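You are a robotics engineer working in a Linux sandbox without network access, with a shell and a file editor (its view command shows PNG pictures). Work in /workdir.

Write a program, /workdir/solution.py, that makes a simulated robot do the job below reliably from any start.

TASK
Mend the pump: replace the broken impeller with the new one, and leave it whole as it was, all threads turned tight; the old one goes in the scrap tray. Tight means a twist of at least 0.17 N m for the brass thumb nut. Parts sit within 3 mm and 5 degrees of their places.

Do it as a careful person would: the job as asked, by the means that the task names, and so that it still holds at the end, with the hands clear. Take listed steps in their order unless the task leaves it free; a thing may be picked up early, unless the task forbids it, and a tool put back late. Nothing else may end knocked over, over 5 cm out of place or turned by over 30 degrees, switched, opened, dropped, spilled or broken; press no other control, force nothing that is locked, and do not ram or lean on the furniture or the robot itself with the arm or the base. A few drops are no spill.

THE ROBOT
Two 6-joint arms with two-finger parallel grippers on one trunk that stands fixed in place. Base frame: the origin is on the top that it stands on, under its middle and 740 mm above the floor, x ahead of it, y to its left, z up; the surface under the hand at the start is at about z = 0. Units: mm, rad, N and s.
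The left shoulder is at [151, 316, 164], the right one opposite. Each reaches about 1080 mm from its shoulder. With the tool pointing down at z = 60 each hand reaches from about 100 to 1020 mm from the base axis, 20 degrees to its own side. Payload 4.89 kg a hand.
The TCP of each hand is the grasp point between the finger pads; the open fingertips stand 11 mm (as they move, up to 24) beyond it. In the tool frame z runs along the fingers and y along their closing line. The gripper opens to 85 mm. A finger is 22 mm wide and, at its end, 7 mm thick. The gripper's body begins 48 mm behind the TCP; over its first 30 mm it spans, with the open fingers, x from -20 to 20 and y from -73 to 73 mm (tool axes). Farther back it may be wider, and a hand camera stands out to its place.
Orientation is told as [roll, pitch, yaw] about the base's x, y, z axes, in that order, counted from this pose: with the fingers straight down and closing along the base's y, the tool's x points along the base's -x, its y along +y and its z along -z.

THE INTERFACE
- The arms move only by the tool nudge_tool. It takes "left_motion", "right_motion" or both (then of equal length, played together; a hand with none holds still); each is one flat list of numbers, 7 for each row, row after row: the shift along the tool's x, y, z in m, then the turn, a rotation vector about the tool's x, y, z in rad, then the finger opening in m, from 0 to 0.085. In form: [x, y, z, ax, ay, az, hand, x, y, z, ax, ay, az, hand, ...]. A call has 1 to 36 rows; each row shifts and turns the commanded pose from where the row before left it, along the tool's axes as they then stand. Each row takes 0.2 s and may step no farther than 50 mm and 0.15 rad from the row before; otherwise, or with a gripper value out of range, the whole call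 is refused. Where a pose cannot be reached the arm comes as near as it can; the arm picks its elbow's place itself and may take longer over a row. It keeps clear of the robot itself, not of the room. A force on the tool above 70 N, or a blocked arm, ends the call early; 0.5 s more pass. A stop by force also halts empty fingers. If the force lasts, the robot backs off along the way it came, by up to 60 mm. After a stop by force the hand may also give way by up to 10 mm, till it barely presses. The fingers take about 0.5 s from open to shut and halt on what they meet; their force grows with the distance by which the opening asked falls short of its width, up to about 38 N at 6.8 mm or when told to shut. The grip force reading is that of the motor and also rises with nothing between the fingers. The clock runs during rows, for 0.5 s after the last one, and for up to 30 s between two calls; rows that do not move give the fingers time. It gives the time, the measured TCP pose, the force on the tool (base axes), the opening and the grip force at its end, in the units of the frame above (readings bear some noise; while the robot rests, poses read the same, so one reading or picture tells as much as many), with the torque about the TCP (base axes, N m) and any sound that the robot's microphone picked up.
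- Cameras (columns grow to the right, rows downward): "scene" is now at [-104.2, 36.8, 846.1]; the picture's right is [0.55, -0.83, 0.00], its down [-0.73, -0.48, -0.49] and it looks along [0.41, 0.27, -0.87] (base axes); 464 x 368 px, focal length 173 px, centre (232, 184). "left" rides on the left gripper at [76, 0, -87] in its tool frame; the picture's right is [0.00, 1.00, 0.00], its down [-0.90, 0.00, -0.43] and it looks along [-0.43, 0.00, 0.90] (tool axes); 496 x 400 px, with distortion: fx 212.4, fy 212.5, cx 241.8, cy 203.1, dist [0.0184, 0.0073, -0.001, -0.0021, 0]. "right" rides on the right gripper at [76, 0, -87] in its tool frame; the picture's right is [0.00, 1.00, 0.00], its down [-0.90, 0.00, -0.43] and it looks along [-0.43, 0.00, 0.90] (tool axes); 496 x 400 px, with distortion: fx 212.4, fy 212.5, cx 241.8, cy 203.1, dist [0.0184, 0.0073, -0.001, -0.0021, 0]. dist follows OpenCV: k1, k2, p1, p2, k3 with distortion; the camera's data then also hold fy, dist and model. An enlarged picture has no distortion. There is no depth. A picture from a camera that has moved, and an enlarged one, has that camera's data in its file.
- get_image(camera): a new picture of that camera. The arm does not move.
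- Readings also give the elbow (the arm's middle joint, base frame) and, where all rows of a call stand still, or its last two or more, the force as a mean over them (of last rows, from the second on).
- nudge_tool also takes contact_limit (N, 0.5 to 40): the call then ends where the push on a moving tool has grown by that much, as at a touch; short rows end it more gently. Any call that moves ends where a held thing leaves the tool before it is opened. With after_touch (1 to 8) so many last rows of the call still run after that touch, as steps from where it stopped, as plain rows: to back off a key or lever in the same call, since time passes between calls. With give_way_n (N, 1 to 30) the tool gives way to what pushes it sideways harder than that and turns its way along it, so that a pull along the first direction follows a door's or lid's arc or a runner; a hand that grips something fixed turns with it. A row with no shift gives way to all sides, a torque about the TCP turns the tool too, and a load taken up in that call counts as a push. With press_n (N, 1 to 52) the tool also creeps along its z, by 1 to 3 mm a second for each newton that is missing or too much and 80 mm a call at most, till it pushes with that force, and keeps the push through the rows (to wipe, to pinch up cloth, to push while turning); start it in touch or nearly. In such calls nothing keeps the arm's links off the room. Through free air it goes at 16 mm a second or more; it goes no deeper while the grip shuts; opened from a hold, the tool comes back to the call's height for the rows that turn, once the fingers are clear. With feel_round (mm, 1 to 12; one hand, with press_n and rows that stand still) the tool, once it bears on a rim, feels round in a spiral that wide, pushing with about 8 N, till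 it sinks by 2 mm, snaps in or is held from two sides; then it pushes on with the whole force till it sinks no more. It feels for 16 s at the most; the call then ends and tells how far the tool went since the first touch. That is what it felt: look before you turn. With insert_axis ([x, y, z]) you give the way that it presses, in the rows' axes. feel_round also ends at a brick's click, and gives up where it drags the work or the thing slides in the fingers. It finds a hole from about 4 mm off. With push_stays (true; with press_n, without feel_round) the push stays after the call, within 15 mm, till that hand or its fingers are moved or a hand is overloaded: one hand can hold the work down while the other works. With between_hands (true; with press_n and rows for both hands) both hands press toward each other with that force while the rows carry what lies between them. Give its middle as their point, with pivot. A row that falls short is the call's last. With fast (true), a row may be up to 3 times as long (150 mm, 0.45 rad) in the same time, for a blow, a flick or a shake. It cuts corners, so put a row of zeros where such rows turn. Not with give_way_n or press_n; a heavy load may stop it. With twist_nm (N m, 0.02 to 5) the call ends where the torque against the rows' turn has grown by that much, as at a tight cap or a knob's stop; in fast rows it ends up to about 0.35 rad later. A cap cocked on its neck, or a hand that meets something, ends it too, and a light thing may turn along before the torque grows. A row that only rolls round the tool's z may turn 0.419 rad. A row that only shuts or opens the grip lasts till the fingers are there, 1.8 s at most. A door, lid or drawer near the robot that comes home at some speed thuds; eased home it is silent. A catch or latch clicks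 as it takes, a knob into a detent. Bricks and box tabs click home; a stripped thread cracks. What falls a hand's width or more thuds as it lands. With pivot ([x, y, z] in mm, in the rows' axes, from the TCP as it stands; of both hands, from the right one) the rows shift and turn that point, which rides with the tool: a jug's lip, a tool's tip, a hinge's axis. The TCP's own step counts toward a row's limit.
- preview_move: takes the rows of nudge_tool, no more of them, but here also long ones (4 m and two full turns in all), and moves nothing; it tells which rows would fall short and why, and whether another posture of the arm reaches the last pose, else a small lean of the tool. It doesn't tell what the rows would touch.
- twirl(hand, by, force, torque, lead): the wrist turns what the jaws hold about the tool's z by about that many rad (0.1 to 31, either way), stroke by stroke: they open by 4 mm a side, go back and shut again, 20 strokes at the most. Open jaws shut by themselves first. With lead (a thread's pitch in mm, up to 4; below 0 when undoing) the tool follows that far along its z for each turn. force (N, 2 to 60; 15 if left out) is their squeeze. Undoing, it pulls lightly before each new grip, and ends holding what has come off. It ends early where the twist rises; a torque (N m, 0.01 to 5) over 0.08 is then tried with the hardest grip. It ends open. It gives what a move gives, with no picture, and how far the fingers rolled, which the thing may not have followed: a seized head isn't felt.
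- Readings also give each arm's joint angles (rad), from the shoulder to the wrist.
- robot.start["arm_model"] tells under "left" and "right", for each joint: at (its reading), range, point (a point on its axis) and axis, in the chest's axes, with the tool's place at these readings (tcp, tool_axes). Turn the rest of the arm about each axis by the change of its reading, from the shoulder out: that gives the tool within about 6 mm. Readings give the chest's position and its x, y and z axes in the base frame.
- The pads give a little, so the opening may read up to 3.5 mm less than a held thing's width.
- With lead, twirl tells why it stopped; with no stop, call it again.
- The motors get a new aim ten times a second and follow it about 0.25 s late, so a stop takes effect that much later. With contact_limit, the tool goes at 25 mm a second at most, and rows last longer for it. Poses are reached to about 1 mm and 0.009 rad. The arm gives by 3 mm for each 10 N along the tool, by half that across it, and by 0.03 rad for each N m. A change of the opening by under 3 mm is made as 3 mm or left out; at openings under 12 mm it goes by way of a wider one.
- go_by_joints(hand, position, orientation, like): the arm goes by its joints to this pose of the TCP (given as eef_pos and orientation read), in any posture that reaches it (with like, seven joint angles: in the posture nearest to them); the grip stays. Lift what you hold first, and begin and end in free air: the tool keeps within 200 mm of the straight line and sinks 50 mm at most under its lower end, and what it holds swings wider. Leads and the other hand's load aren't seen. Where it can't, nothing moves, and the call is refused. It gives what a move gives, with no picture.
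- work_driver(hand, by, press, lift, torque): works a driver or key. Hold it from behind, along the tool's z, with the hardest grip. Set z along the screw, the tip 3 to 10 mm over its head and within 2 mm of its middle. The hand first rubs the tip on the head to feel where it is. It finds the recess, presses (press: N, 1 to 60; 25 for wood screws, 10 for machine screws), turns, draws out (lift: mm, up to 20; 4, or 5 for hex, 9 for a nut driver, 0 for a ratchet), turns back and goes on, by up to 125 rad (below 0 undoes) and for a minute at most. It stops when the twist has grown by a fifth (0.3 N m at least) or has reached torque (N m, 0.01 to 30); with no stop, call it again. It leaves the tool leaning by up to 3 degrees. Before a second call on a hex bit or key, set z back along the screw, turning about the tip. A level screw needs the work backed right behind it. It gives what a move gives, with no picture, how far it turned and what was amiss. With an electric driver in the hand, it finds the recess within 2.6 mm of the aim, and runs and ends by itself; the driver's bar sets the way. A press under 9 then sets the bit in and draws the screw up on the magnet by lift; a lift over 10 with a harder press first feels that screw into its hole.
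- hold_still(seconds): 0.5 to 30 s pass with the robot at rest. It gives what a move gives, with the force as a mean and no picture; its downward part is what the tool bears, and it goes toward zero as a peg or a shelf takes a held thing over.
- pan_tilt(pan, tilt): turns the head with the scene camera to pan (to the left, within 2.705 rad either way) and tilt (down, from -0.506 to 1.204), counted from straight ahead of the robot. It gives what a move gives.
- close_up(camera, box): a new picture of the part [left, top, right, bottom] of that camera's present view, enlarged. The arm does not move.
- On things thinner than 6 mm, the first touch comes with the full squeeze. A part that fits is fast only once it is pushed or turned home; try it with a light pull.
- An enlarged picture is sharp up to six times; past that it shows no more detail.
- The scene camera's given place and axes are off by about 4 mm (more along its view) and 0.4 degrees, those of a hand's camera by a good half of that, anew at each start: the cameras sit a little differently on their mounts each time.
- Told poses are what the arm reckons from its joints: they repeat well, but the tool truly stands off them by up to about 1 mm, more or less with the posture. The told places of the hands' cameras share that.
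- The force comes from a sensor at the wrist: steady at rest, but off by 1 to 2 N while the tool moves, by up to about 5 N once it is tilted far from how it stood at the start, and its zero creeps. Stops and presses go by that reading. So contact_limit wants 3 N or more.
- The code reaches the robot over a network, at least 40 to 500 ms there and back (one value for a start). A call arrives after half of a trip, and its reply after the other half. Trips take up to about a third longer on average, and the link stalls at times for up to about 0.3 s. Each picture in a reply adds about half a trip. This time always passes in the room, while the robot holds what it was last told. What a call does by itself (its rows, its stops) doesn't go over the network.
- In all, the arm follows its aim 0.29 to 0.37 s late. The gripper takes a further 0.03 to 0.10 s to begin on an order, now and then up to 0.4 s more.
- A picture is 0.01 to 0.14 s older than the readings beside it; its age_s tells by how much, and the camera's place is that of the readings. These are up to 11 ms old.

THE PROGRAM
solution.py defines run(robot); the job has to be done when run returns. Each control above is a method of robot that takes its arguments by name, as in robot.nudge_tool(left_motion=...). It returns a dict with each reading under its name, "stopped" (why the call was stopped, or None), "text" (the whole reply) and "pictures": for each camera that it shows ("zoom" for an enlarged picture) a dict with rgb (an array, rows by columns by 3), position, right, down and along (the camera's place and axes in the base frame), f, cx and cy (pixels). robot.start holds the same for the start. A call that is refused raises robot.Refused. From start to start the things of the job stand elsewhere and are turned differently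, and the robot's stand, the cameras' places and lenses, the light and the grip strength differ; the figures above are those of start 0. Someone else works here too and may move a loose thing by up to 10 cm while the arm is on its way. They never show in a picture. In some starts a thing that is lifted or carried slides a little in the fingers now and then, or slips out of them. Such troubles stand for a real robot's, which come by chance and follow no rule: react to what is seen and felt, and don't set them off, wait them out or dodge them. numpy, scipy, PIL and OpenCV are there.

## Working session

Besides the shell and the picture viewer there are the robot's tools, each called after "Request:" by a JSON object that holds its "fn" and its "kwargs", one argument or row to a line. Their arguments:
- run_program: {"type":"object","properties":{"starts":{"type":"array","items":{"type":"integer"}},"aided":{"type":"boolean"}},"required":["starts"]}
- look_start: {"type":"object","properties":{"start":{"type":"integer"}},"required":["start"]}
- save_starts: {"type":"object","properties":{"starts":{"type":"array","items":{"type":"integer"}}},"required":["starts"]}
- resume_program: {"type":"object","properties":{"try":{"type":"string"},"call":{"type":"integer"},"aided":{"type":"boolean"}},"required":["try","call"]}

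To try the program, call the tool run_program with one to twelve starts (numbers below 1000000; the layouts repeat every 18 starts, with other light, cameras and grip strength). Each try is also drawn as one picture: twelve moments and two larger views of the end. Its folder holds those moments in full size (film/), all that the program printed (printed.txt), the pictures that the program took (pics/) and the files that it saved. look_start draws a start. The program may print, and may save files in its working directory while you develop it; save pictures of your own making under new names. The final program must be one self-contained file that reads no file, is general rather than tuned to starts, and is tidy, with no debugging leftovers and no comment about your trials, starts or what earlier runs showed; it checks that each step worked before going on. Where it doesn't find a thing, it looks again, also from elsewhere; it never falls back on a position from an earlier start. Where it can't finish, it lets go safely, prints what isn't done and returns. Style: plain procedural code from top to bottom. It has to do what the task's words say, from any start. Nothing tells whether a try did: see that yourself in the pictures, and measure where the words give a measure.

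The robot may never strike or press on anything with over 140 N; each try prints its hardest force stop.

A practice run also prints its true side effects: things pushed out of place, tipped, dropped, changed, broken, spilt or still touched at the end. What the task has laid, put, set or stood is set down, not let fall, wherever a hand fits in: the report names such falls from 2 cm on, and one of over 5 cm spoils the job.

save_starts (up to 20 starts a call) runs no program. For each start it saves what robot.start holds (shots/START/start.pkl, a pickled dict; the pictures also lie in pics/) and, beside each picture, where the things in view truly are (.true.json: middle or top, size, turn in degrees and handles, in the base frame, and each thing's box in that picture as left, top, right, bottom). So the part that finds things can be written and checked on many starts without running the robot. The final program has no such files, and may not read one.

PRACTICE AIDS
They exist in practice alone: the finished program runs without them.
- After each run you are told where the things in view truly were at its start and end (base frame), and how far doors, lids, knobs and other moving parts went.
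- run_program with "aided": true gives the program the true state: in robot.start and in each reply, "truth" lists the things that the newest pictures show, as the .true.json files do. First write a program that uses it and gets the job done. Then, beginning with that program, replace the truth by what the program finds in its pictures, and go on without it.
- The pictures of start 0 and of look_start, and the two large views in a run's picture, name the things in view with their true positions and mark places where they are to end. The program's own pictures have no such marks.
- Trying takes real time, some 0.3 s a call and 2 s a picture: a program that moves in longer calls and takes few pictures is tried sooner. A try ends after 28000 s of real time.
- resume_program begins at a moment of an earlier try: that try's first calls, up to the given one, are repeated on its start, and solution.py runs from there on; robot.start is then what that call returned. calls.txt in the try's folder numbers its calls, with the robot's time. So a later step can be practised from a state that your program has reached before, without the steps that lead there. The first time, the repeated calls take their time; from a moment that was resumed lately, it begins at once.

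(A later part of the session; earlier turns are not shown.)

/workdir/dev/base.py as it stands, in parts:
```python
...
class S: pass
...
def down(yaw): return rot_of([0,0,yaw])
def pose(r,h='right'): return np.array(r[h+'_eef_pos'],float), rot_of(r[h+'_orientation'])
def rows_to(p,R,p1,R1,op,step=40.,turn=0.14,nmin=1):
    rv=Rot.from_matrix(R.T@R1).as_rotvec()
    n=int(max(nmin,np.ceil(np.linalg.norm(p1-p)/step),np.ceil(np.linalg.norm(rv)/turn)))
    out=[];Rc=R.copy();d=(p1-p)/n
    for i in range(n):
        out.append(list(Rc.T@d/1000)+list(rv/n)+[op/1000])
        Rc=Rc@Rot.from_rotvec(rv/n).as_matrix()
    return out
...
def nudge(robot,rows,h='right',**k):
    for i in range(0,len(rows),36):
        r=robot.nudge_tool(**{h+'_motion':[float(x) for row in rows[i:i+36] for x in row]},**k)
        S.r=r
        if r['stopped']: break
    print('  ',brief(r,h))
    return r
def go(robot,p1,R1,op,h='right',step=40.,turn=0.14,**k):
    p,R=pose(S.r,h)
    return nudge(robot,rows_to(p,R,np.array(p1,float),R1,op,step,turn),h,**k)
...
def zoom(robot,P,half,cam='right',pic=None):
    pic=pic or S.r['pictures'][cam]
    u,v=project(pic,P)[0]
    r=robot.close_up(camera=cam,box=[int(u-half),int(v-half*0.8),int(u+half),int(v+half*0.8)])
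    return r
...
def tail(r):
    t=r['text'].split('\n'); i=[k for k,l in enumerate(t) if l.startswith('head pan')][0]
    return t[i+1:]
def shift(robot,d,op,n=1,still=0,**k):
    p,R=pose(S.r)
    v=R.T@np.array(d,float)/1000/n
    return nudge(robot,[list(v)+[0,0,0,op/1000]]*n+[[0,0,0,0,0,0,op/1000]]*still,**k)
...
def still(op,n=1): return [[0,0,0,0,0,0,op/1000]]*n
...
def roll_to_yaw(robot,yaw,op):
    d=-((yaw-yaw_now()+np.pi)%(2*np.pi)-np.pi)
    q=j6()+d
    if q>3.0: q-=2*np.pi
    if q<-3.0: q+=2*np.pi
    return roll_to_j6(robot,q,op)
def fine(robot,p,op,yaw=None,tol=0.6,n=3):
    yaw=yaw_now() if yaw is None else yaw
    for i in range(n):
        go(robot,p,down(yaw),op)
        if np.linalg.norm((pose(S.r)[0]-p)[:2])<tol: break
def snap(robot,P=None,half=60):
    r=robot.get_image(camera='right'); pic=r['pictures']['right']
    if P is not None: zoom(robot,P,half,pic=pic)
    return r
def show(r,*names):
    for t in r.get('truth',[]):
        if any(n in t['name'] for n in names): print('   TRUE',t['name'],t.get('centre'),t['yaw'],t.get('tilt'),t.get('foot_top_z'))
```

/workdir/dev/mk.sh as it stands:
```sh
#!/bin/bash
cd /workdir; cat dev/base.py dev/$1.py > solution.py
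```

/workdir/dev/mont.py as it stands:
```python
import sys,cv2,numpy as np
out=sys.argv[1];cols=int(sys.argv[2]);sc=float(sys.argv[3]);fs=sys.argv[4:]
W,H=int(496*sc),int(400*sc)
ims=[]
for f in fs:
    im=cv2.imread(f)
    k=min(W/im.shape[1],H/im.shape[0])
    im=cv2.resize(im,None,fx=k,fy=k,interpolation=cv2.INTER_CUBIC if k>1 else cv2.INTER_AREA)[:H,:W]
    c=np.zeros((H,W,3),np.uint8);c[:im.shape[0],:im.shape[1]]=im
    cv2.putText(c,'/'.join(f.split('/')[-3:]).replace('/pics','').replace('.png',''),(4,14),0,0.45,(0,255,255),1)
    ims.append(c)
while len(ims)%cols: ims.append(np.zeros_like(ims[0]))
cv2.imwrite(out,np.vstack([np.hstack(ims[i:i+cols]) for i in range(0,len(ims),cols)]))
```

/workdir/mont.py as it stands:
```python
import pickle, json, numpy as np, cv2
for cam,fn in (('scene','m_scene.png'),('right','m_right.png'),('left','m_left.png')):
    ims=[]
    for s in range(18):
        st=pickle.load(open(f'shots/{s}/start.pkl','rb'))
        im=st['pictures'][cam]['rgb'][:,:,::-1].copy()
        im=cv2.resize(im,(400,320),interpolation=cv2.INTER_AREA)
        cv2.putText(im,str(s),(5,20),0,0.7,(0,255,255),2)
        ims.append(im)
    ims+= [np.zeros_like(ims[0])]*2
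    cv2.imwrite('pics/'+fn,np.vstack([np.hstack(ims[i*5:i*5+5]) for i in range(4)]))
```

View /workdir/pics/a.png

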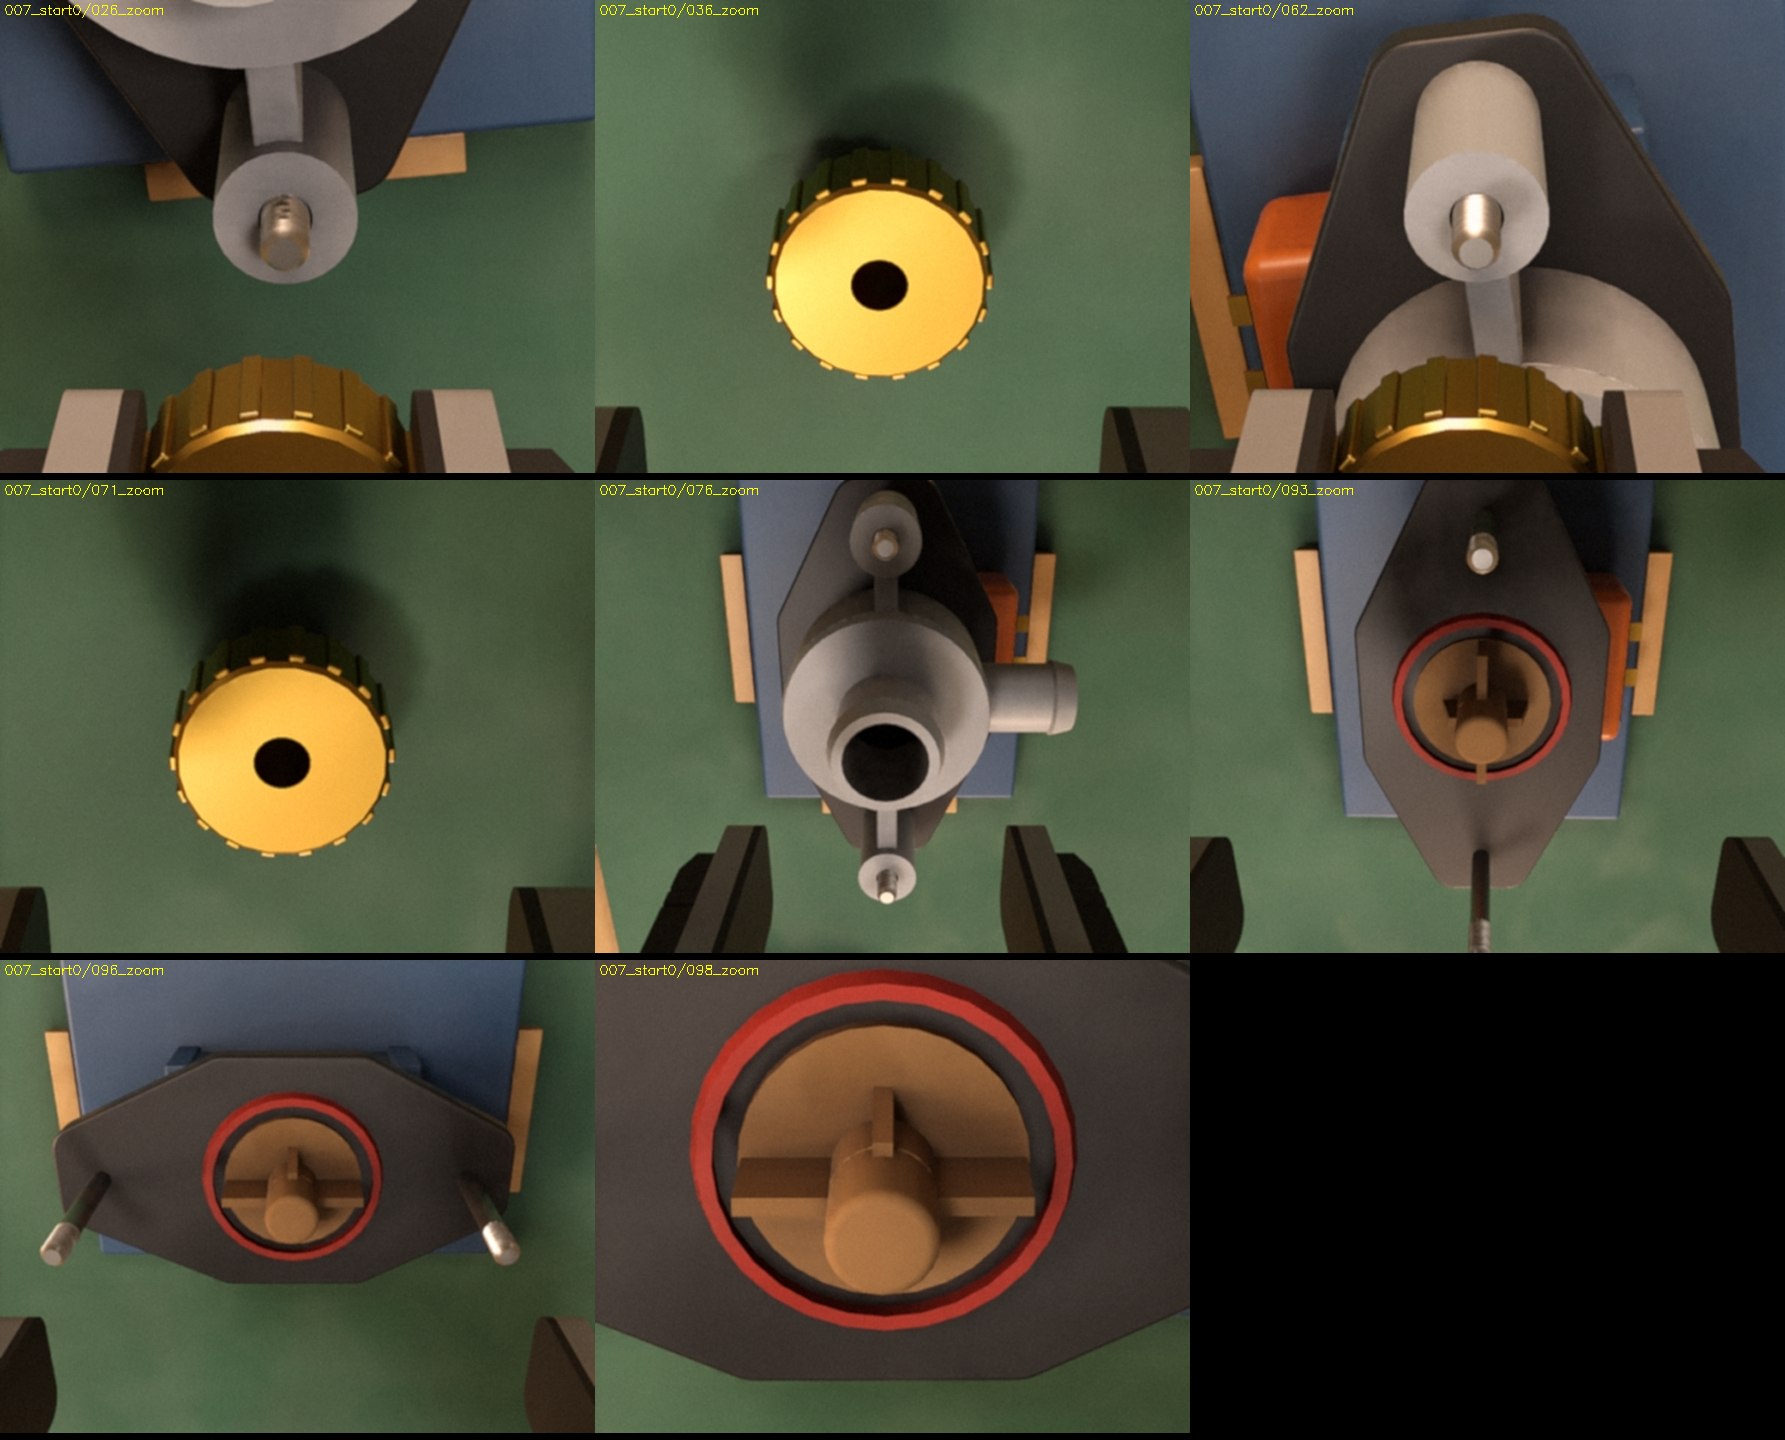

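```bash
cd /workdir; sed -i "s/ stop={r\['stopped'\]}\"/ {str(r['stopped'] or '')[:70]}\"/" dev/base.py; cat > dev/e7.py <<'E'
def run(robot):
    S.r=robot.start
    C=np.array([350,230,0.])
    roll_to_yaw(robot,np.pi/4,30)
    go(robot,C+[0,0,130],down(np.pi/4),30)
    fine(robot,C+[0,0,115],30)
    nudge(robot,still(0,3))
    for i in range(8):
        r=shift(robot,(0,0,2.5),0,n=2,still=2)
    r=shift(robot,(0,0,45),0,n=4,still=2)
    r=snap(robot,C+[0,0,85],42); show(r,'housing','impeller','motor')
    T=np.array([562,371,0.])
    go(robot,C+[0,0,200],down(np.pi/4),0)
    go(robot,T+[0,-60,200],down(np.pi/4),0)
    go(robot,T+[0,0,70],down(np.pi/4),0)
    go(robot,T+[0,0,50],down(np.pi/4),0,step=1.0,contact_limit=3)
    nudge(robot,still(30,2))
    shift(robot,(0,0,100),30,n=3)
    r=snap(robot); show(r,'housing','impeller','motor','tray')
    go(robot,T+[0,-60,200],down(np.pi/4),85)
    go(robot,C+[0,0,200],down(np.pi/4),85)
    go(robot,C+[0,0,150],down(np.pi/4),85)
    r=snap(robot,C+[0,0,80],42)
    roll_to_yaw(robot,3*np.pi/4,85)
    r=snap(robot,C+[0,0,80],42)
E
dev/mk.sh e7
```

```text
(no output)
```

Request:
{"fn": "resume_program", "kwargs": {
  "try": "007_start0",
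  "call": 72,
  "aided": true
}}

```text
start 0: the program ran to its end; ended at 219 s after 30 calls; force stops 0; side effects: pump motor was pushed out of place; picture: runs/008_start0/film.png
truly, at the start (base frame, mm): pump housing middle [343.0, 241.0, 105.0], turned -135.0 degrees; new impeller middle [239.0, 102.0, 24.0], turned 151.0 degrees; brass thumb nut middle [388.0, 268.0, 116.0], turned -135.0 degrees; brass thumb nut middle [315.0, 195.0, 116.0], turned -135.0 degrees; pump scrap top [562.0, 371.0, 15.0], turned -135.0 degrees; drain pump motor middle [350.0, 230.0, 65.0], turned -135.0 degrees; green work board middle [343.0, 237.0, 9.0], turned -135.0 degrees; scrap tray middle [562.0, 371.0, 22.0], turned -135.0 degrees
truly, at the end (base frame, mm): pump housing middle [162.0, 40.0, 42.0], turned -135.0 degrees; new impeller middle [239.0, 102.0, 24.0], turned 151.0 degrees; brass thumb nut middle [370.0, 110.0, 20.0], turned -143.0 degrees; brass thumb nut middle [301.0, 60.0, 20.0], turned -145.0 degrees; pump scrap top [562.0, 371.0, 15.0], turned -135.0 degrees; green work board middle [343.0, 237.0, 9.0], turned -135.0 degrees; drain pump motor middle [558.0, 332.0, 86.0], turned -135.0 degrees; scrap tray middle [562.0, 371.0, 22.0], turned -135.0 degrees
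 o=[0.002, 0.0, 0.787] F=[0.0, -1.0, -20.6] T=[0.11, -0.03, -0.01] op=13.7 g=37.7 
   t=191.1 p=[349.5, 229.6, 120.5] o=[0.002, 0.0, 0.787] F=[-0.1, -0.3, -21.2] T=[0.01, -0.05, -0.01] op=13.7 g=37.8 
   t=192.6 p=[349.6, 229.5, 123.4] o=[0.002, 0.0, 0.787] F=[0.0, -0.5, -21.0] T=[0.04, -0.04, -0.01] op=13.7 g=38.0 
   t=194.1 p=[349.7, 229.7, 125.1] o=[0.002, 0.0, 0.787] F=[0.1, -0.6, -20.9] T=[0.05, -0.03, -0.02] op=13.7 g=38.2 
   t=195.6 p=[349.5, 229.6, 127.6] o=[0.002, 0.0, 0.787] F=[0.2, -0.5, -20.9] T=[0.04, -0.01, -0.02] op=13.7 g=37.5 
   t=197.6 p=[349.9, 229.7, 178.9] o=[0.002, 0.0, 0.787] F=[-0.8, -0.7, -21.1] T=[0.06, -0.14, 0.0] op=13.7 g=37.9 
   TRUE pump housing [162.0, 40.0, 42.0] -135.0 0 [11.0, 72.0]
   TRUE new impeller [239.0, 102.0, 24.0] 151.0 0 [11.0, 37.0]
   TRUE broken impeller [350.0, 230.0, 151.0] -135.0 0 [138.0, 164.0]
   TRUE drain pump motor [350.0, 230.0, 128.0] -135.0 0 [74.0, 182.0]
   t=198.8 p=[350.5, 230.0, 200.1] o=[0.002, 0.002, 0.787] F=[-0.2, -0.7, -20.1] T=[0.06, -0.07, -0.02] op=13.7 g=38.6 
   t=200.9 p=[555.3, 308.1, 199.1] o=[0.0, -0.007, 0.779] F=[-0.4, -0.9, -20.4] T=[0.08, -0.08, -0.01] op=13.7 g=38.1 
   t=202.1 p=[555.8, 322.4, 166.6] o=[0.0, -0.012, 0.787] F=[0.0, -0.9, -20.7] T=[0.06, 0.0, 0.01] op=13.7 g=37.4 
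   t=209.5 p=[557.0, 331.9, 138.6] o=[0.001, -0.012, 0.787] F=[0.3, -0.2, -19.7] T=[-0.02, 0.07, 0.0] op=13.7 g=37.4 stopped in row 34 (right hand): the force on the tool changed by as mu
   t=210.8 p=[556.3, 331.5, 139.0] o=[0.0, -0.01, 0.787] F=[0.2, -0.8, 1.3] T=[0.12, 0.04, 0.01] op=30.0 g=0.1 
   t=211.8 p=[555.5, 329.4, 149.8] o=[0.002, -0.014, 0.787] F=[-0.1, -0.4, 0.2] T=[0.05, -0.01, -0.01] op=30.0 g=0.1 
   TRUE pump housing [162.0, 40.0, 42.0] -135.0 0 [11.0, 72.0]
   TRUE new impeller [239.0, 102.0, 24.0] 151.0 0 [11.0, 37.0]
   TRUE broken impeller [558.0, 332.0, 109.0] -135.0 0 [96.0, 122.0]
   TRUE drain pump motor [558.0, 332.0, 86.0] -135.0 0 [33.0, 140.0]
   TRUE scrap tray [562.0, 371.0, 22.0] -135.0 0 [11.0, 33.0]
   t=213.1 p=[557.9, 319.3, 173.5] o=[0.002, -0.014, 0.787] F=[-0.6, -0.8, 0.3] T=[0.1, -0.09, -0.02] op=85.2 g=0.0 
   t=215.1 p=[349.5, 229.7, 200.2] o=[-0.004, -0.005, 0.787] F=[0.0, -0.5, 0.4] T=[0.09, 0.01, -0.01] op=85.2 g=0.1 
   t=216.3 p=[350.0, 230.2, 149.7] o=[-0.001, 0.005, 0.787] F=[-0.2, -0.6, 0.5] T=[0.08, -0.03, 0.01] op=85.2 g=0.0 
   t=218.4 p=[350.0, 230.1, 149.9] o=[0.007, -0.002, 2.354] F=[-0.1, -0.5, 0.9] T=[0.06, -0.01, 0.01] op=85.2 g=0.0
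```

```bash
cd /workdir;  cat runs/008_start0/printed.txt | cut -c1-150 | head -20;  python3 dev/mont.py pics/a.png 3 1.2 runs/008_start0/pics/*_zoom.png
```

```text
   t=180.0 p=[349.8, 229.6, 165.0] o=[-0.003, -0.002, 0.784] F=[-0.2, -0.8, 0.3] T=[0.12, -0.03, 0.0] op=30.4 g=0.1 
   t=180.9 p=[350.0, 230.1, 129.9] o=[-0.003, 0.0, 0.787] F=[-0.1, -0.4, 0.9] T=[0.06, -0.02, 0.0] op=30.4 g=0.0 
   t=181.9 p=[350.3, 230.1, 115.1] o=[0.005, -0.002, 0.787] F=[-0.9, -0.4, 0.5] T=[0.06, -0.14, 0.0] op=30.4 g=0.0 
   t=183.4 p=[350.0, 230.1, 115.3] o=[0.003, 0.0, 0.787] F=[-0.5, -0.4, 0.7] T=[0.07, -0.04, 0.0] op=13.7 g=37.6 
   t=184.9 p=[350.0, 230.1, 115.3] o=[0.003, 0.0, 0.787] F=[0.1, 0.0, -4.9] T=[0.07, -0.04, 0.01] op=13.7 g=37.9 
   t=186.5 p=[350.0, 230.1, 115.4] o=[0.003, 0.0, 0.787] F=[0.4, 0.3, -14.5] T=[0.1, -0.04, -0.01] op=13.7 g=38.1 
   t=188.1 p=[349.7, 229.9, 115.6] o=[0.002, 0.002, 0.787] F=[0.0, -0.5, -20.3] T=[0.03, -0.04, -0.01] op=13.7 g=37.5 
   t=189.6 p=[349.7, 229.7, 118.6] o=[0.002, 0.0, 0.787] F=[0.0, -1.0, -20.6] T=[0.11, -0.03, -0.01] op=13.7 g=37.7 
   t=191.1 p=[349.5, 229.6, 120.5] o=[0.002, 0.0, 0.787] F=[-0.1, -0.3, -21.2] T=[0.01, -0.05, -0.01] op=13.7 g=37.8 
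   t=192.6 p=[349.6, 229.5, 123.4] o=[0.002, 0.0, 0.787] F=[0.0, -0.5, -21.0] T=[0.04, -0.04, -0.01] op=13.7 g=38.0 
   t=194.1 p=[349.7, 229.7, 125.1] o=[0.002, 0.0, 0.787] F=[0.1, -0.6, -20.9] T=[0.05, -0.03, -0.02] op=13.7 g=38.2 
   t=195.6 p=[349.5, 229.6, 127.6] o=[0.002, 0.0, 0.787] F=[0.2, -0.5, -20.9] T=[0.04, -0.01, -0.02] op=13.7 g=37.5 
   t=197.6 p=[349.9, 229.7, 178.9] o=[0.002, 0.0, 0.787] F=[-0.8, -0.7, -21.1] T=[0.06, -0.14, 0.0] op=13.7 g=37.9 
   TRUE pump housing [162.0, 40.0, 42.0] -135.0 0 [11.0, 72.0]
   TRUE new impeller [239.0, 102.0, 24.0] 151.0 0 [11.0, 37.0]
   TRUE broken impeller [350.0, 230.0, 151.0] -135.0 0 [138.0, 164.0]
   TRUE drain pump motor [350.0, 230.0, 128.0] -135.0 0 [74.0, 182.0]
   t=198.8 p=[350.5, 230.0, 200.1] o=[0.002, 0.002, 0.787] F=[-0.2, -0.7, -20.1] T=[0.06, -0.07, -0.02] op=13.7 g=38.6 
   t=200.9 p=[555.3, 308.1, 199.1] o=[0.0, -0.007, 0.779] F=[-0.4, -0.9, -20.4] T=[0.08, -0.08, -0.01] op=13.7 g=38.1 
   t=202.1 p=[555.8, 322.4, 166.6] o=[0.0, -0.012, 0.787] F=[0.0, -0.9, -20.7] T=[0.06, 0.0, 0.01] op=13.7 g=37.4 
```

View /workdir/pics/a.png

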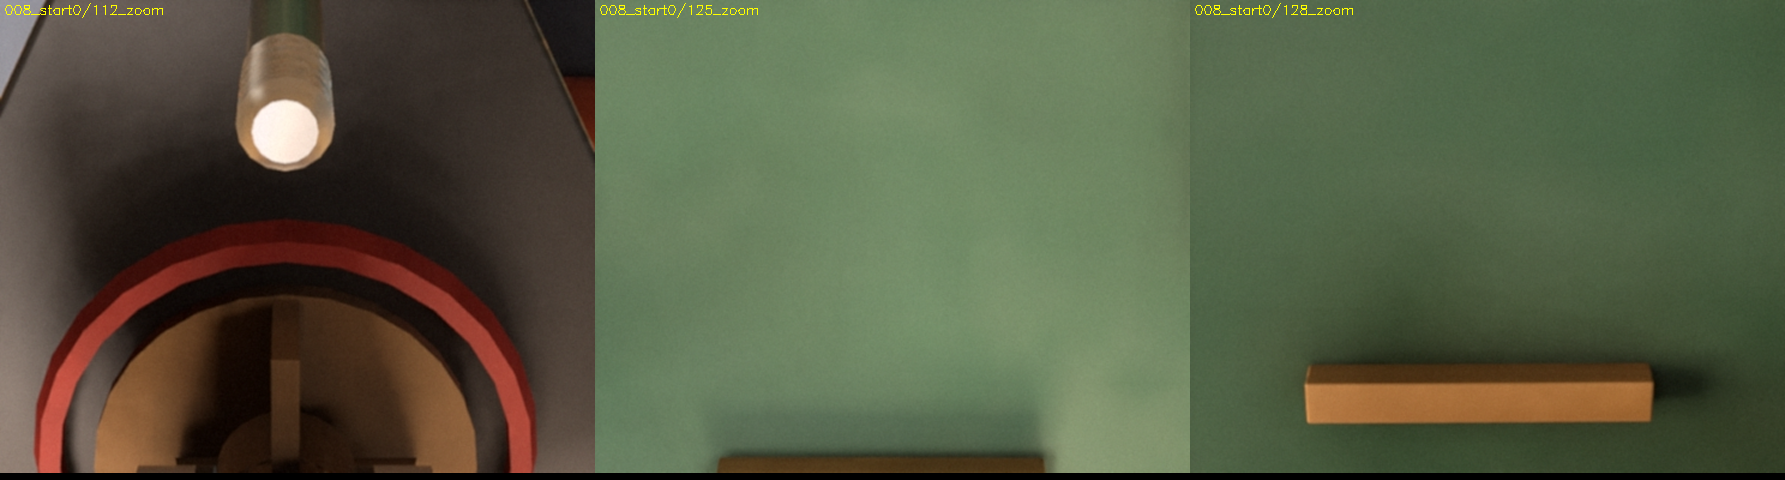

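```bash
cd /workdir; cat >> dev/base.py <<'E'
def flat(rows): return [float(x) for row in rows for x in row]
def prev(robot,p,R,h='right',op=30):
    return robot.preview_move(**{h+'_motion':flat(rows_to(*pose(S.r,h),np.array(p,float),R,op,step=80,turn=0.3))})['text']
E
cat > dev/e8.py <<'E'
def run(robot):
    S.r=robot.start
    C=np.array([350,230,0.]); u=np.array([1,1,0])/2**.5
    roll_to_yaw(robot,np.pi/4,30)
    go(robot,C+[0,0,130],down(np.pi/4),30)
    fine(robot,C+[0,0,115],30)
    nudge(robot,still(0,3))
    print('twist')
    nudge(robot,[[0,0,0,0,0,0.03,0]]*8+still(0,2),twist_nm=0.08)
    r=snap(robot); show(r,'broken','motor')
    roll_to_yaw(robot,np.pi/4,0)
    th=np.radians(45)
    R=down(-3*np.pi/4)@Rot.from_rotvec([0,-th,0]).as_matrix()
    print(R.round(2))
    go(robot,[500,480,300],down(-1.2),24,h='left')
    go(robot,[500,430,250],down(-3*np.pi/4),24,h='left')
    tip=C+u*42+[0,0,74]
    p=tip-R@[11,0,24]
    print(prev(robot,p-R[:,2]*80,R,'left'))
    go(robot,p-R[:,2]*80,R,24,h='left')
    print(prev(robot,p,R,'left'))
    go(robot,p+[0,0,10]-R[:,2]*5,R,24,h='left')
    print(S.r['left_joint angles'])
    r=robot.get_image(camera='scene'); zoom(robot,C+[0,0,120],50,'scene',r['pictures']['scene'])
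    robot.get_image(camera='left')
E
dev/mk.sh e8
```

```text
(no output)
```

Request:
{"fn": "resume_program", "kwargs": {
  "try": "007_start0",
  "call": 72,
  "aided": true
}}

```text
start 0: the program ran to its end; ended at 194 s after 16 calls; force stops 0; side effects: pump broken is still touched; picture: runs/009_start0/film.png
truly, at the start (base frame, mm): pump housing middle [343.0, 241.0, 105.0], turned -135.0 degrees; new impeller middle [239.0, 102.0, 24.0], turned 151.0 degrees; brass thumb nut middle [388.0, 268.0, 116.0], turned -135.0 degrees; brass thumb nut middle [315.0, 195.0, 116.0], turned -135.0 degrees; pump scrap top [562.0, 371.0, 15.0], turned -135.0 degrees; drain pump motor middle [350.0, 230.0, 65.0], turned -135.0 degrees; green work board middle [343.0, 237.0, 9.0], turned -135.0 degrees; scrap tray middle [562.0, 371.0, 22.0], turned -135.0 degrees
truly, at the end (base frame, mm): pump housing middle [162.0, 40.0, 42.0], turned -135.0 degrees; new impeller middle [239.0, 102.0, 24.0], turned 151.0 degrees; brass thumb nut middle [370.0, 110.0, 20.0], turned -143.0 degrees; brass thumb nut middle [301.0, 60.0, 20.0], turned -145.0 degrees; broken impeller middle [350.0, 230.0, 87.0], turned -135.0 degrees; drain pump motor middle [350.0, 230.0, 65.0], turned -135.0 degrees; green work board middle [343.0, 237.0, 9.0], turned -135.0 degrees; scrap tray middle [562.0, 371.0, 22.0], turned -135.0 degrees
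   t=180.0 p=[349.8, 229.6, 165.0] o=[-0.003, -0.002, 0.784] F=[0.1, -0.9, 0.1] T=[0.13, 0.01, 0.0] op=30.4 g=0.1 
   t=180.9 p=[350.1, 230.1, 129.6] o=[-0.003, 0.0, 0.787] F=[-0.4, -0.3, 0.8] T=[0.05, -0.06, 0.0] op=30.4 g=0.0 
   t=181.8 p=[350.1, 230.1, 115.5] o=[0.005, -0.003, 0.787] F=[-0.9, -0.2, 0.8] T=[0.04, -0.13, 0.0] op=30.4 g=0.0 
   t=183.3 p=[350.0, 230.1, 115.8] o=[0.005, -0.003, 0.787] F=[-0.6, -0.4, 1.5] T=[0.06, -0.11, -0.01] op=13.7 g=37.6 
twist
   t=184.4 p=[350.0, 230.1, 115.8] o=[0.005, -0.005, 0.768] F=[-0.1, -0.7, 0.7] T=[0.1, -0.01, -0.04] op=13.7 g=37.6 stopped in row 3 (right hand): the torque grew by the amount asked; th
   TRUE broken impeller [350.0, 230.0, 87.0] -136.0 0 [74.0, 100.0]
   TRUE drain pump motor [350.0, 230.0, 65.0] -135.0 0 [11.0, 118.0]
   t=185.5 p=[350.0, 230.1, 115.8] o=[0.005, -0.006, 0.787] F=[-0.1, -0.4, 0.7] T=[0.06, -0.01, -0.03] op=13.7 g=37.4 
[[ 0.5   0.71 -0.5 ]
 [ 0.5  -0.71 -0.5 ]
 [-0.71  0.   -0.71]]
   t=188.0 p=[500.3, 480.2, 300.0] o=[-0.004, 0.002, -1.199] F=[0.3, 0.1, 0.8] T=[-0.03, 0.05, 0.0] op=23.6 g=0.0 
   t=190.5 p=[499.7, 430.5, 249.6] o=[0.004, -0.002, -2.358] F=[0.4, 0.2, 0.9] T=[-0.05, 0.08, 0.01] op=23.6 g=0.1 
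every row is in reach
   t=192.5 p=[426.6, 305.6, 154.0] o=[-0.003, -0.78, -2.358] F=[-0.1, 1.0, 0.6] T=[-0.03, -0.07, 0.11] op=23.6 g=0.0 
every row is in reach
   t=193.8 p=[388.6, 268.7, 112.3] o=[0.004, -0.789, -2.356] F=[0.4, 0.6, 1.0] T=[0.04, -0.04, 0.05] op=23.6 g=0.1 
[-0.237, 0.101, 0.0, 2.124, 1.518, 1.189, -2.735]
```

```bash
cd /workdir;  python3 dev/mont.py pics/a.png 3 1.2 $(ls runs/009_start0/pics/*.png | tail -4) $(ls runs/009_start0/film/* | tail -2)
```

```text
(no output)
```

View /workdir/pics/a.png

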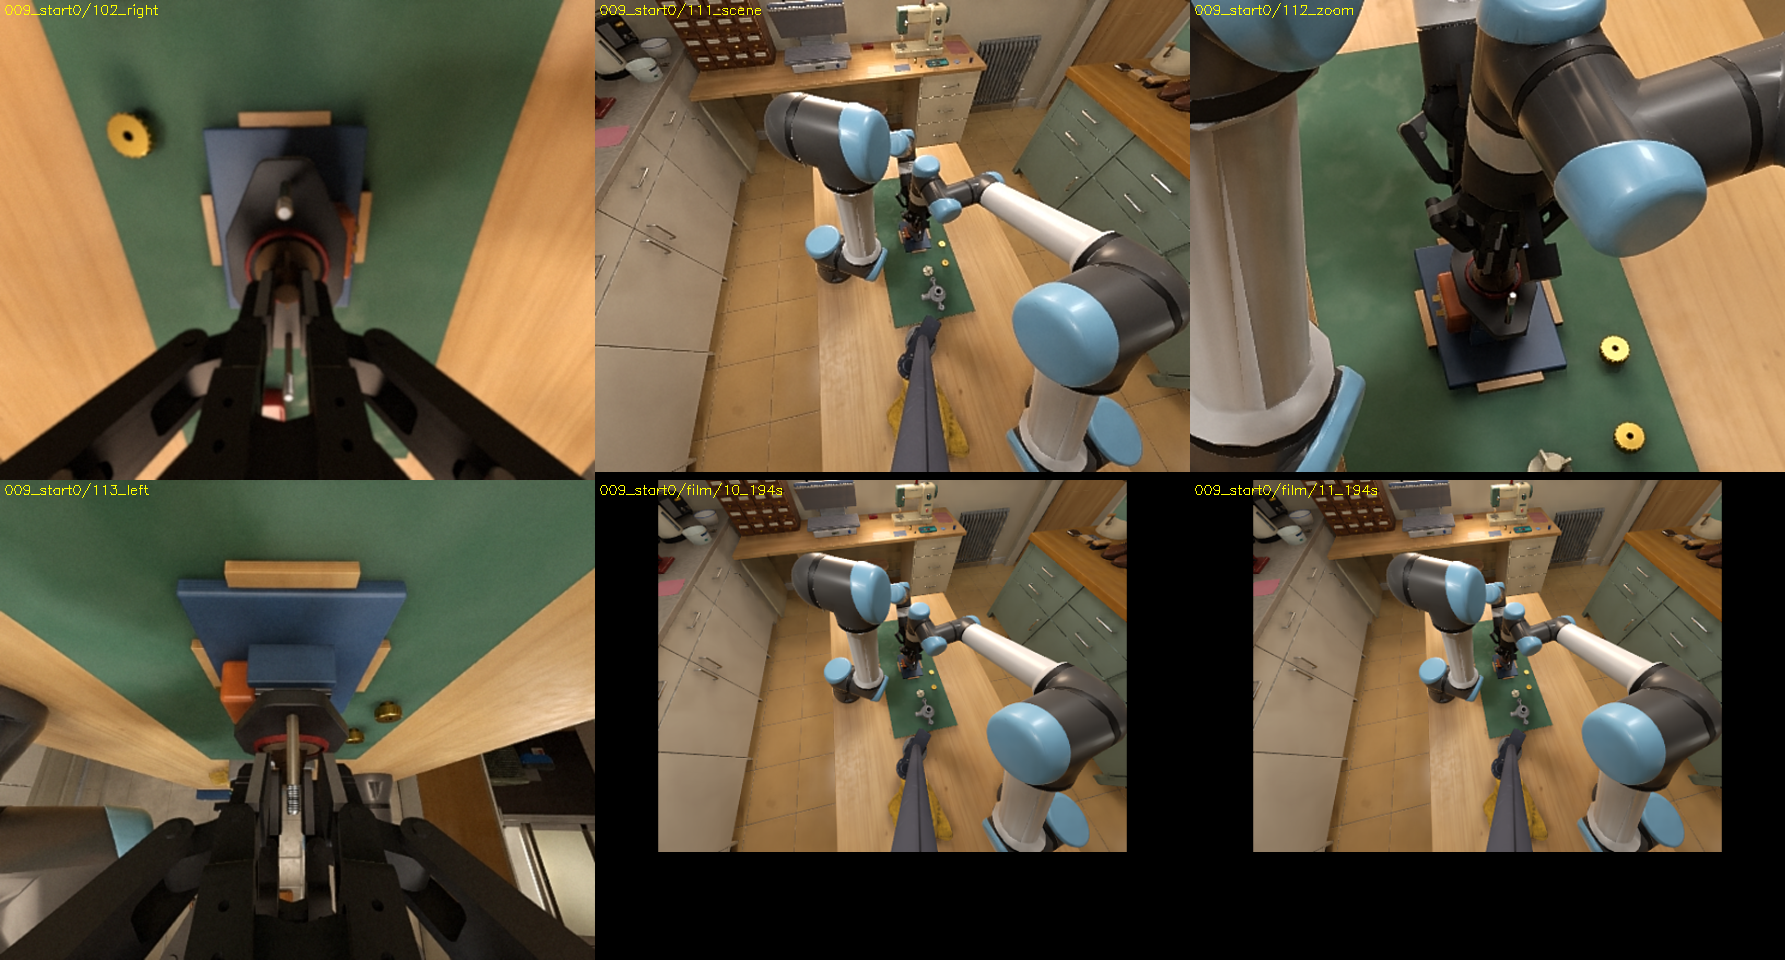

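```bash
cd /workdir; cat >> dev/base.py <<'E'
def lshift(robot,d,op,n=1,still=0,**k):
    p,R=pose(S.r,'left')
    v=R.T@np.array(d,float)/1000/n
    return nudge(robot,[list(v)+[0,0,0,op/1000]]*n+[[0,0,0,0,0,0,op/1000]]*still,h='left',**k)
E
cat > dev/e9.py <<'E'
def run(robot):
    S.r=robot.start
    C=np.array([350,230,0.]); u=np.array([1,1,0])/2**.5
    roll_to_yaw(robot,np.pi/4,30)
    go(robot,C+[0,0,130],down(np.pi/4),30)
    fine(robot,C+[0,0,115],30)
    nudge(robot,still(0,3))
    th=np.radians(45)
    R=down(-3*np.pi/4)@Rot.from_rotvec([0,-th,0]).as_matrix()
    go(robot,[500,480,300],down(-1.2),24,h='left')
    go(robot,[500,430,250],down(-3*np.pi/4),24,h='left')
    tip=C+u*42+[0,0,74]
    p=tip-R@[11,0,24]
    go(robot,p-R[:,2]*80+[0,0,6],R,24,h='left')
    go(robot,p+[0,0,6],R,24,h='left')
    lshift(robot,(0,0,-12),24,n=12,contact_limit=5)
    lshift(robot,(0,0,-3),24,n=3,still=2)
    lshift(robot,(0,0,-2),24,n=2,still=2)
    for i in range(12):
        r=shift(robot,(0,0,2),0,n=2,still=2); print('      L',r['left_eef_pos'],r['left_contact_force'],tail(r))
        if i>3 and r['right_contact_force'][2]>-3: break
    r=snap(robot); show(r,'broken','motor')
    if S.r['right_contact_force'][2]<-10: return
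    r=shift(robot,(0,0,20),0,n=4)
    lshift(robot,(0,0,10),24,n=2)
    lshift(robot,-R[:,2]*50,24,n=2)
    r=shift(robot,(0,0,100),0,n=4)
    r=robot.get_image(camera='left'); zoom(robot,C+[0,0,82],42,'left',r['pictures']['left'])
    show(r,'broken','motor')
    shift(robot,(0,0,60),0,n=2)
    lshift(robot,u*40+[0,0,20],85,n=2)
    r=robot.get_image(camera='left'); zoom(robot,pose(S.r)[0]-[0,0,40],42,'left',r['pictures']['left'])
    go(robot,[480,560,300],down(-1.5),24,h='left')
    go(robot,[350,700,350],down(0),24,h='left')
    T=np.array([562,371,0.])
    go(robot,T+[0,0,200],down(np.pi/4),0)
    go(robot,T+[0,0,70],down(np.pi/4),0)
    go(robot,T+[0,0,50],down(np.pi/4),0,step=1.0,contact_limit=3)
    nudge(robot,still(30,2))
    shift(robot,(0,0,150),30,n=4)
    r=snap(robot); show(r,'housing','impeller','motor','tray')
    go(robot,C+[0,0,200],down(np.pi/4),85)
    go(robot,C+[0,0,150],down(np.pi/4),85)
    r=snap(robot,C+[0,0,80],42)
    roll_to_yaw(robot,3*np.pi/4,85)
    r=snap(robot,C+[0,0,80],42)
E
dev/mk.sh e9
```

```text
(no output)
```

Request:
{"fn": "resume_program", "kwargs": {
  "try": "007_start0",
  "call": 72,
  "aided": true
}}

```text
start 0: the program crashed; ended at 215 s after 27 calls; force stops 0; side effects: pump broken is still touched; picture: runs/010_start0/film.png
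truly, at the start (base frame, mm): pump housing middle [343.0, 241.0, 105.0], turned -135.0 degrees; new impeller middle [239.0, 102.0, 24.0], turned 151.0 degrees; brass thumb nut middle [388.0, 268.0, 116.0], turned -135.0 degrees; brass thumb nut middle [315.0, 195.0, 116.0], turned -135.0 degrees; pump scrap top [562.0, 371.0, 15.0], turned -135.0 degrees; drain pump motor middle [350.0, 230.0, 65.0], turned -135.0 degrees; green work board middle [343.0, 237.0, 9.0], turned -135.0 degrees; scrap tray middle [562.0, 371.0, 22.0], turned -135.0 degrees
truly, at the end (base frame, mm): pump housing middle [162.0, 40.0, 42.0], turned -135.0 degrees; new impeller middle [239.0, 102.0, 24.0], turned 151.0 degrees; brass thumb nut middle [370.0, 110.0, 20.0], turned -143.0 degrees; brass thumb nut middle [301.0, 60.0, 20.0], turned -145.0 degrees; broken impeller middle [350.0, 230.0, 278.0], turned -135.0 degrees; pump scrap top [562.0, 371.0, 15.0], turned -135.0 degrees; drain pump motor middle [350.0, 230.0, 65.0], turned -135.0 degrees; scrap tray middle [562.0, 371.0, 22.0], turned -135.0 degrees; green work board middle [343.0, 237.0, 9.0], turned -135.0 degrees
8] o=[0.005, -0.003, 0.787] F=[0.0, 0.2, -11.4] T=[0.06, -0.1, 0.0] op=13.7 g=38.2 
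      L [386.9, 266.7, 98.4] [-3.5, -0.7, 21.0] []
   t=201.6 p=[350.0, 230.1, 115.8] o=[0.005, -0.003, 0.787] F=[-0.1, 0.4, -17.8] T=[0.07, -0.13, 0.0] op=13.7 g=38.3 
      L [386.9, 266.7, 98.4] [-3.5, -0.7, 21.2] []
   t=203.9 p=[350.0, 230.2, 122.3] o=[0.005, -0.003, 0.787] F=[-0.6, -1.2, 0.5] T=[0.17, -0.1, 0.0] op=13.7 g=37.9 
      L [386.9, 266.7, 98.4] [-3.6, -0.7, 20.9] ['heard: pop']
   t=206.3 p=[349.6, 229.7, 125.8] o=[0.005, -0.003, 0.787] F=[-0.3, -0.5, -0.2] T=[0.07, -0.05, 0.0] op=13.7 g=37.3 
      L [386.9, 266.7, 98.4] [-3.4, -0.6, 20.9] []
   TRUE broken impeller [349.0, 230.0, 98.0] -135.0 2 [84.0, 112.0]
   TRUE drain pump motor [350.0, 230.0, 65.0] -135.0 0 [11.0, 118.0]
   t=208.0 p=[349.9, 230.0, 145.9] o=[0.005, -0.003, 0.787] F=[0.4, 0.0, -0.2] T=[0.0, 0.06, -0.02] op=13.7 g=38.0 
   t=209.1 p=[386.0, 266.1, 103.7] o=[0.006, -0.79, -2.355] F=[-0.6, 0.2, 1.3] T=[0.1, -0.17, 0.08] op=23.6 g=0.1 
   t=210.2 p=[411.2, 291.6, 139.1] o=[0.006, -0.79, -2.356] F=[-0.7, -0.1, 0.7] T=[0.08, -0.14, 0.08] op=23.6 g=0.1 
   t=211.7 p=[349.8, 229.6, 245.7] o=[0.005, -0.003, 0.787] F=[0.3, -0.8, -0.2] T=[0.12, 0.03, -0.01] op=13.7 g=38.1 
   TRUE broken impeller [350.0, 230.0, 218.0] -135.0 2 [204.0, 231.0]
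   TRUE drain pump motor [350.0, 230.0, 65.0] -135.0 0 [11.0, 118.0]
   t=213.2 p=[350.0, 229.9, 306.0] o=[0.005, -0.003, 0.787] F=[-0.7, -0.7, -0.4] T=[0.11, -0.09, -0.02] op=13.7 g=37.5 
   t=214.9 p=[439.2, 319.8, 158.5] o=[0.007, -0.791, -2.356] F=[-0.3, 0.0, 0.5] T=[0.05, -0.11, 0.05] op=85.2 g=0.0 
Traceback (most recent call last):
  File "solution.py", line 121, in run
    r=robot.get_image(camera='left'); zoom(robot,pose(S.r)[0]-[0,0,40],42,'left',r['pictures']['left'])
                                      ~~~~^^^^^^^^^^^^^^^^^^^^^^^^^^^^^^^^^^^^^^^^^^^^^^^^^^^^^^^^^^^^^
  File "solution.py", line 46, in zoom
    r=robot.close_up(camera=cam,box=[int(u-half),int(v-half*0.8),int(u+half),int(v+half*0.8)])
Refused: 427 is not a number from 0 to 400
```

```bash
cd /workdir; sed -n 7,30p runs/010_start0/printed.txt | cut -c1-150;  python3 dev/mont.py pics/a.png 2 1.2 $(ls runs/010_start0/pics/*zoom.png | tail -4) 
```

```text
   t=190.3 p=[425.9, 306.1, 160.9] o=[-0.009, -0.784, -2.354] F=[0.3, 0.6, 1.2] T=[0.05, -0.07, 0.05] op=23.6 g=0.1 
   t=191.4 p=[386.2, 266.2, 105.2] o=[0.003, -0.792, -2.354] F=[-0.3, 0.3, 0.5] T=[0.04, -0.08, 0.06] op=23.6 g=0.1 
   t=193.8 p=[386.6, 266.6, 98.5] o=[0.003, -0.79, -2.354] F=[-0.9, 0.5, 1.9] T=[0.09, -0.23, 0.15] op=23.6 g=0.1 stopped in row 9 (left hand): the fo
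   t=195.5 p=[386.8, 266.6, 98.4] o=[0.0, -0.796, -2.351] F=[-2.3, -0.5, 12.7] T=[0.07, 0.0, 0.13] op=23.6 g=0.6 
   t=197.1 p=[386.8, 266.6, 98.4] o=[0.0, -0.801, -2.351] F=[-3.4, -0.7, 20.7] T=[0.02, 0.1, 0.1] op=23.6 g=0.8 
   t=198.6 p=[350.0, 230.1, 115.8] o=[0.005, -0.003, 0.787] F=[-0.2, 0.3, -5.1] T=[0.04, -0.1, 0.0] op=13.7 g=38.0 
      L [386.9, 266.6, 98.4] [-3.3, -0.8, 20.9] []
   t=200.1 p=[350.0, 230.1, 115.8] o=[0.005, -0.003, 0.787] F=[0.0, 0.2, -11.4] T=[0.06, -0.1, 0.0] op=13.7 g=38.2 
      L [386.9, 266.7, 98.4] [-3.5, -0.7, 21.0] []
   t=201.6 p=[350.0, 230.1, 115.8] o=[0.005, -0.003, 0.787] F=[-0.1, 0.4, -17.8] T=[0.07, -0.13, 0.0] op=13.7 g=38.3 
      L [386.9, 266.7, 98.4] [-3.5, -0.7, 21.2] []
   t=203.9 p=[350.0, 230.2, 122.3] o=[0.005, -0.003, 0.787] F=[-0.6, -1.2, 0.5] T=[0.17, -0.1, 0.0] op=13.7 g=37.9 
      L [386.9, 266.7, 98.4] [-3.6, -0.7, 20.9] ['heard: pop']
   t=206.3 p=[349.6, 229.7, 125.8] o=[0.005, -0.003, 0.787] F=[-0.3, -0.5, -0.2] T=[0.07, -0.05, 0.0] op=13.7 g=37.3 
      L [386.9, 266.7, 98.4] [-3.4, -0.6, 20.9] []
   TRUE broken impeller [349.0, 230.0, 98.0] -135.0 2 [84.0, 112.0]
   TRUE drain pump motor [350.0, 230.0, 65.0] -135.0 0 [11.0, 118.0]
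   t=208.0 p=[349.9, 230.0, 145.9] o=[0.005, -0.003, 0.787] F=[0.4, 0.0, -0.2] T=[0.0, 0.06, -0.02] op=13.7 g=38.0 
   t=209.1 p=[386.0, 266.1, 103.7] o=[0.006, -0.79, -2.355] F=[-0.6, 0.2, 1.3] T=[0.1, -0.17, 0.08] op=23.6 g=0.1 
   t=210.2 p=[411.2, 291.6, 139.1] o=[0.006, -0.79, -2.356] F=[-0.7, -0.1, 0.7] T=[0.08, -0.14, 0.08] op=23.6 g=0.1 
   t=211.7 p=[349.8, 229.6, 245.7] o=[0.005, -0.003, 0.787] F=[0.3, -0.8, -0.2] T=[0.12, 0.03, -0.01] op=13.7 g=38.1 
   TRUE broken impeller [350.0, 230.0, 218.0] -135.0 2 [204.0, 231.0]
   TRUE drain pump motor [350.0, 230.0, 65.0] -135.0 0 [11.0, 118.0]
   t=213.2 p=[350.0, 229.9, 306.0] o=[0.005, -0.003, 0.787] F=[-0.7, -0.7, -0.4] T=[0.11, -0.09, -0.02] op=13.7 g=37.5 
```

View /workdir/pics/a.png

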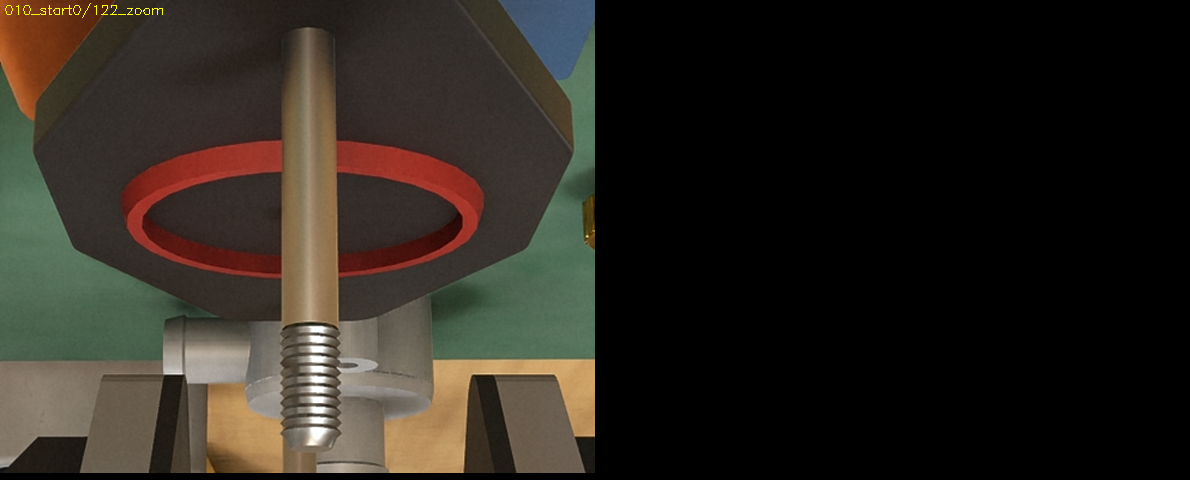

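```bash
cd /workdir; python3 - <<'E'
s=open('dev/base.py').read()
s=s.replace("    r=robot.close_up(camera=cam,box","    H,W=pic['rgb'].shape[:2]; u=np.clip(u,half,W-half); v=np.clip(v,half*.8,H-half*.8)\n    r=robot.close_up(camera=cam,box")
open('dev/base.py','w').write(s)
s=open('dev/e9.py').read()
i=s.index("    r=robot.get_image(camera='left'); zoom(robot,C+[0,0,82]")
j=s.index("    go(robot,[480,560,300]")
s=s[:i]+"""    shift(robot,(0,0,60),0,n=2)
    go(robot,C+u*200+[0,0,250],down(-3*np.pi/4)@Rot.from_rotvec([0,-1.3,0]).as_matrix(),85,h='left')
    go(robot,C+u*40+[0,0,270],down(np.pi/4)@Rot.from_rotvec([0,-0.9,0]).as_matrix(),0)
    p,R=pose(S.r)
    r=robot.get_image(camera='left'); zoom(robot,p+R[:,2]*40,42,'left',r['pictures']['left'])
    go(robot,C+[0,0,250],down(np.pi/4),0)
    go(robot,[480,430,300],down(-3*np.pi/4),24,h='left')
"""+s[j:]
open('dev/e9.py','w').write(s)
E
dev/mk.sh e9
```

```text
(no output)
```

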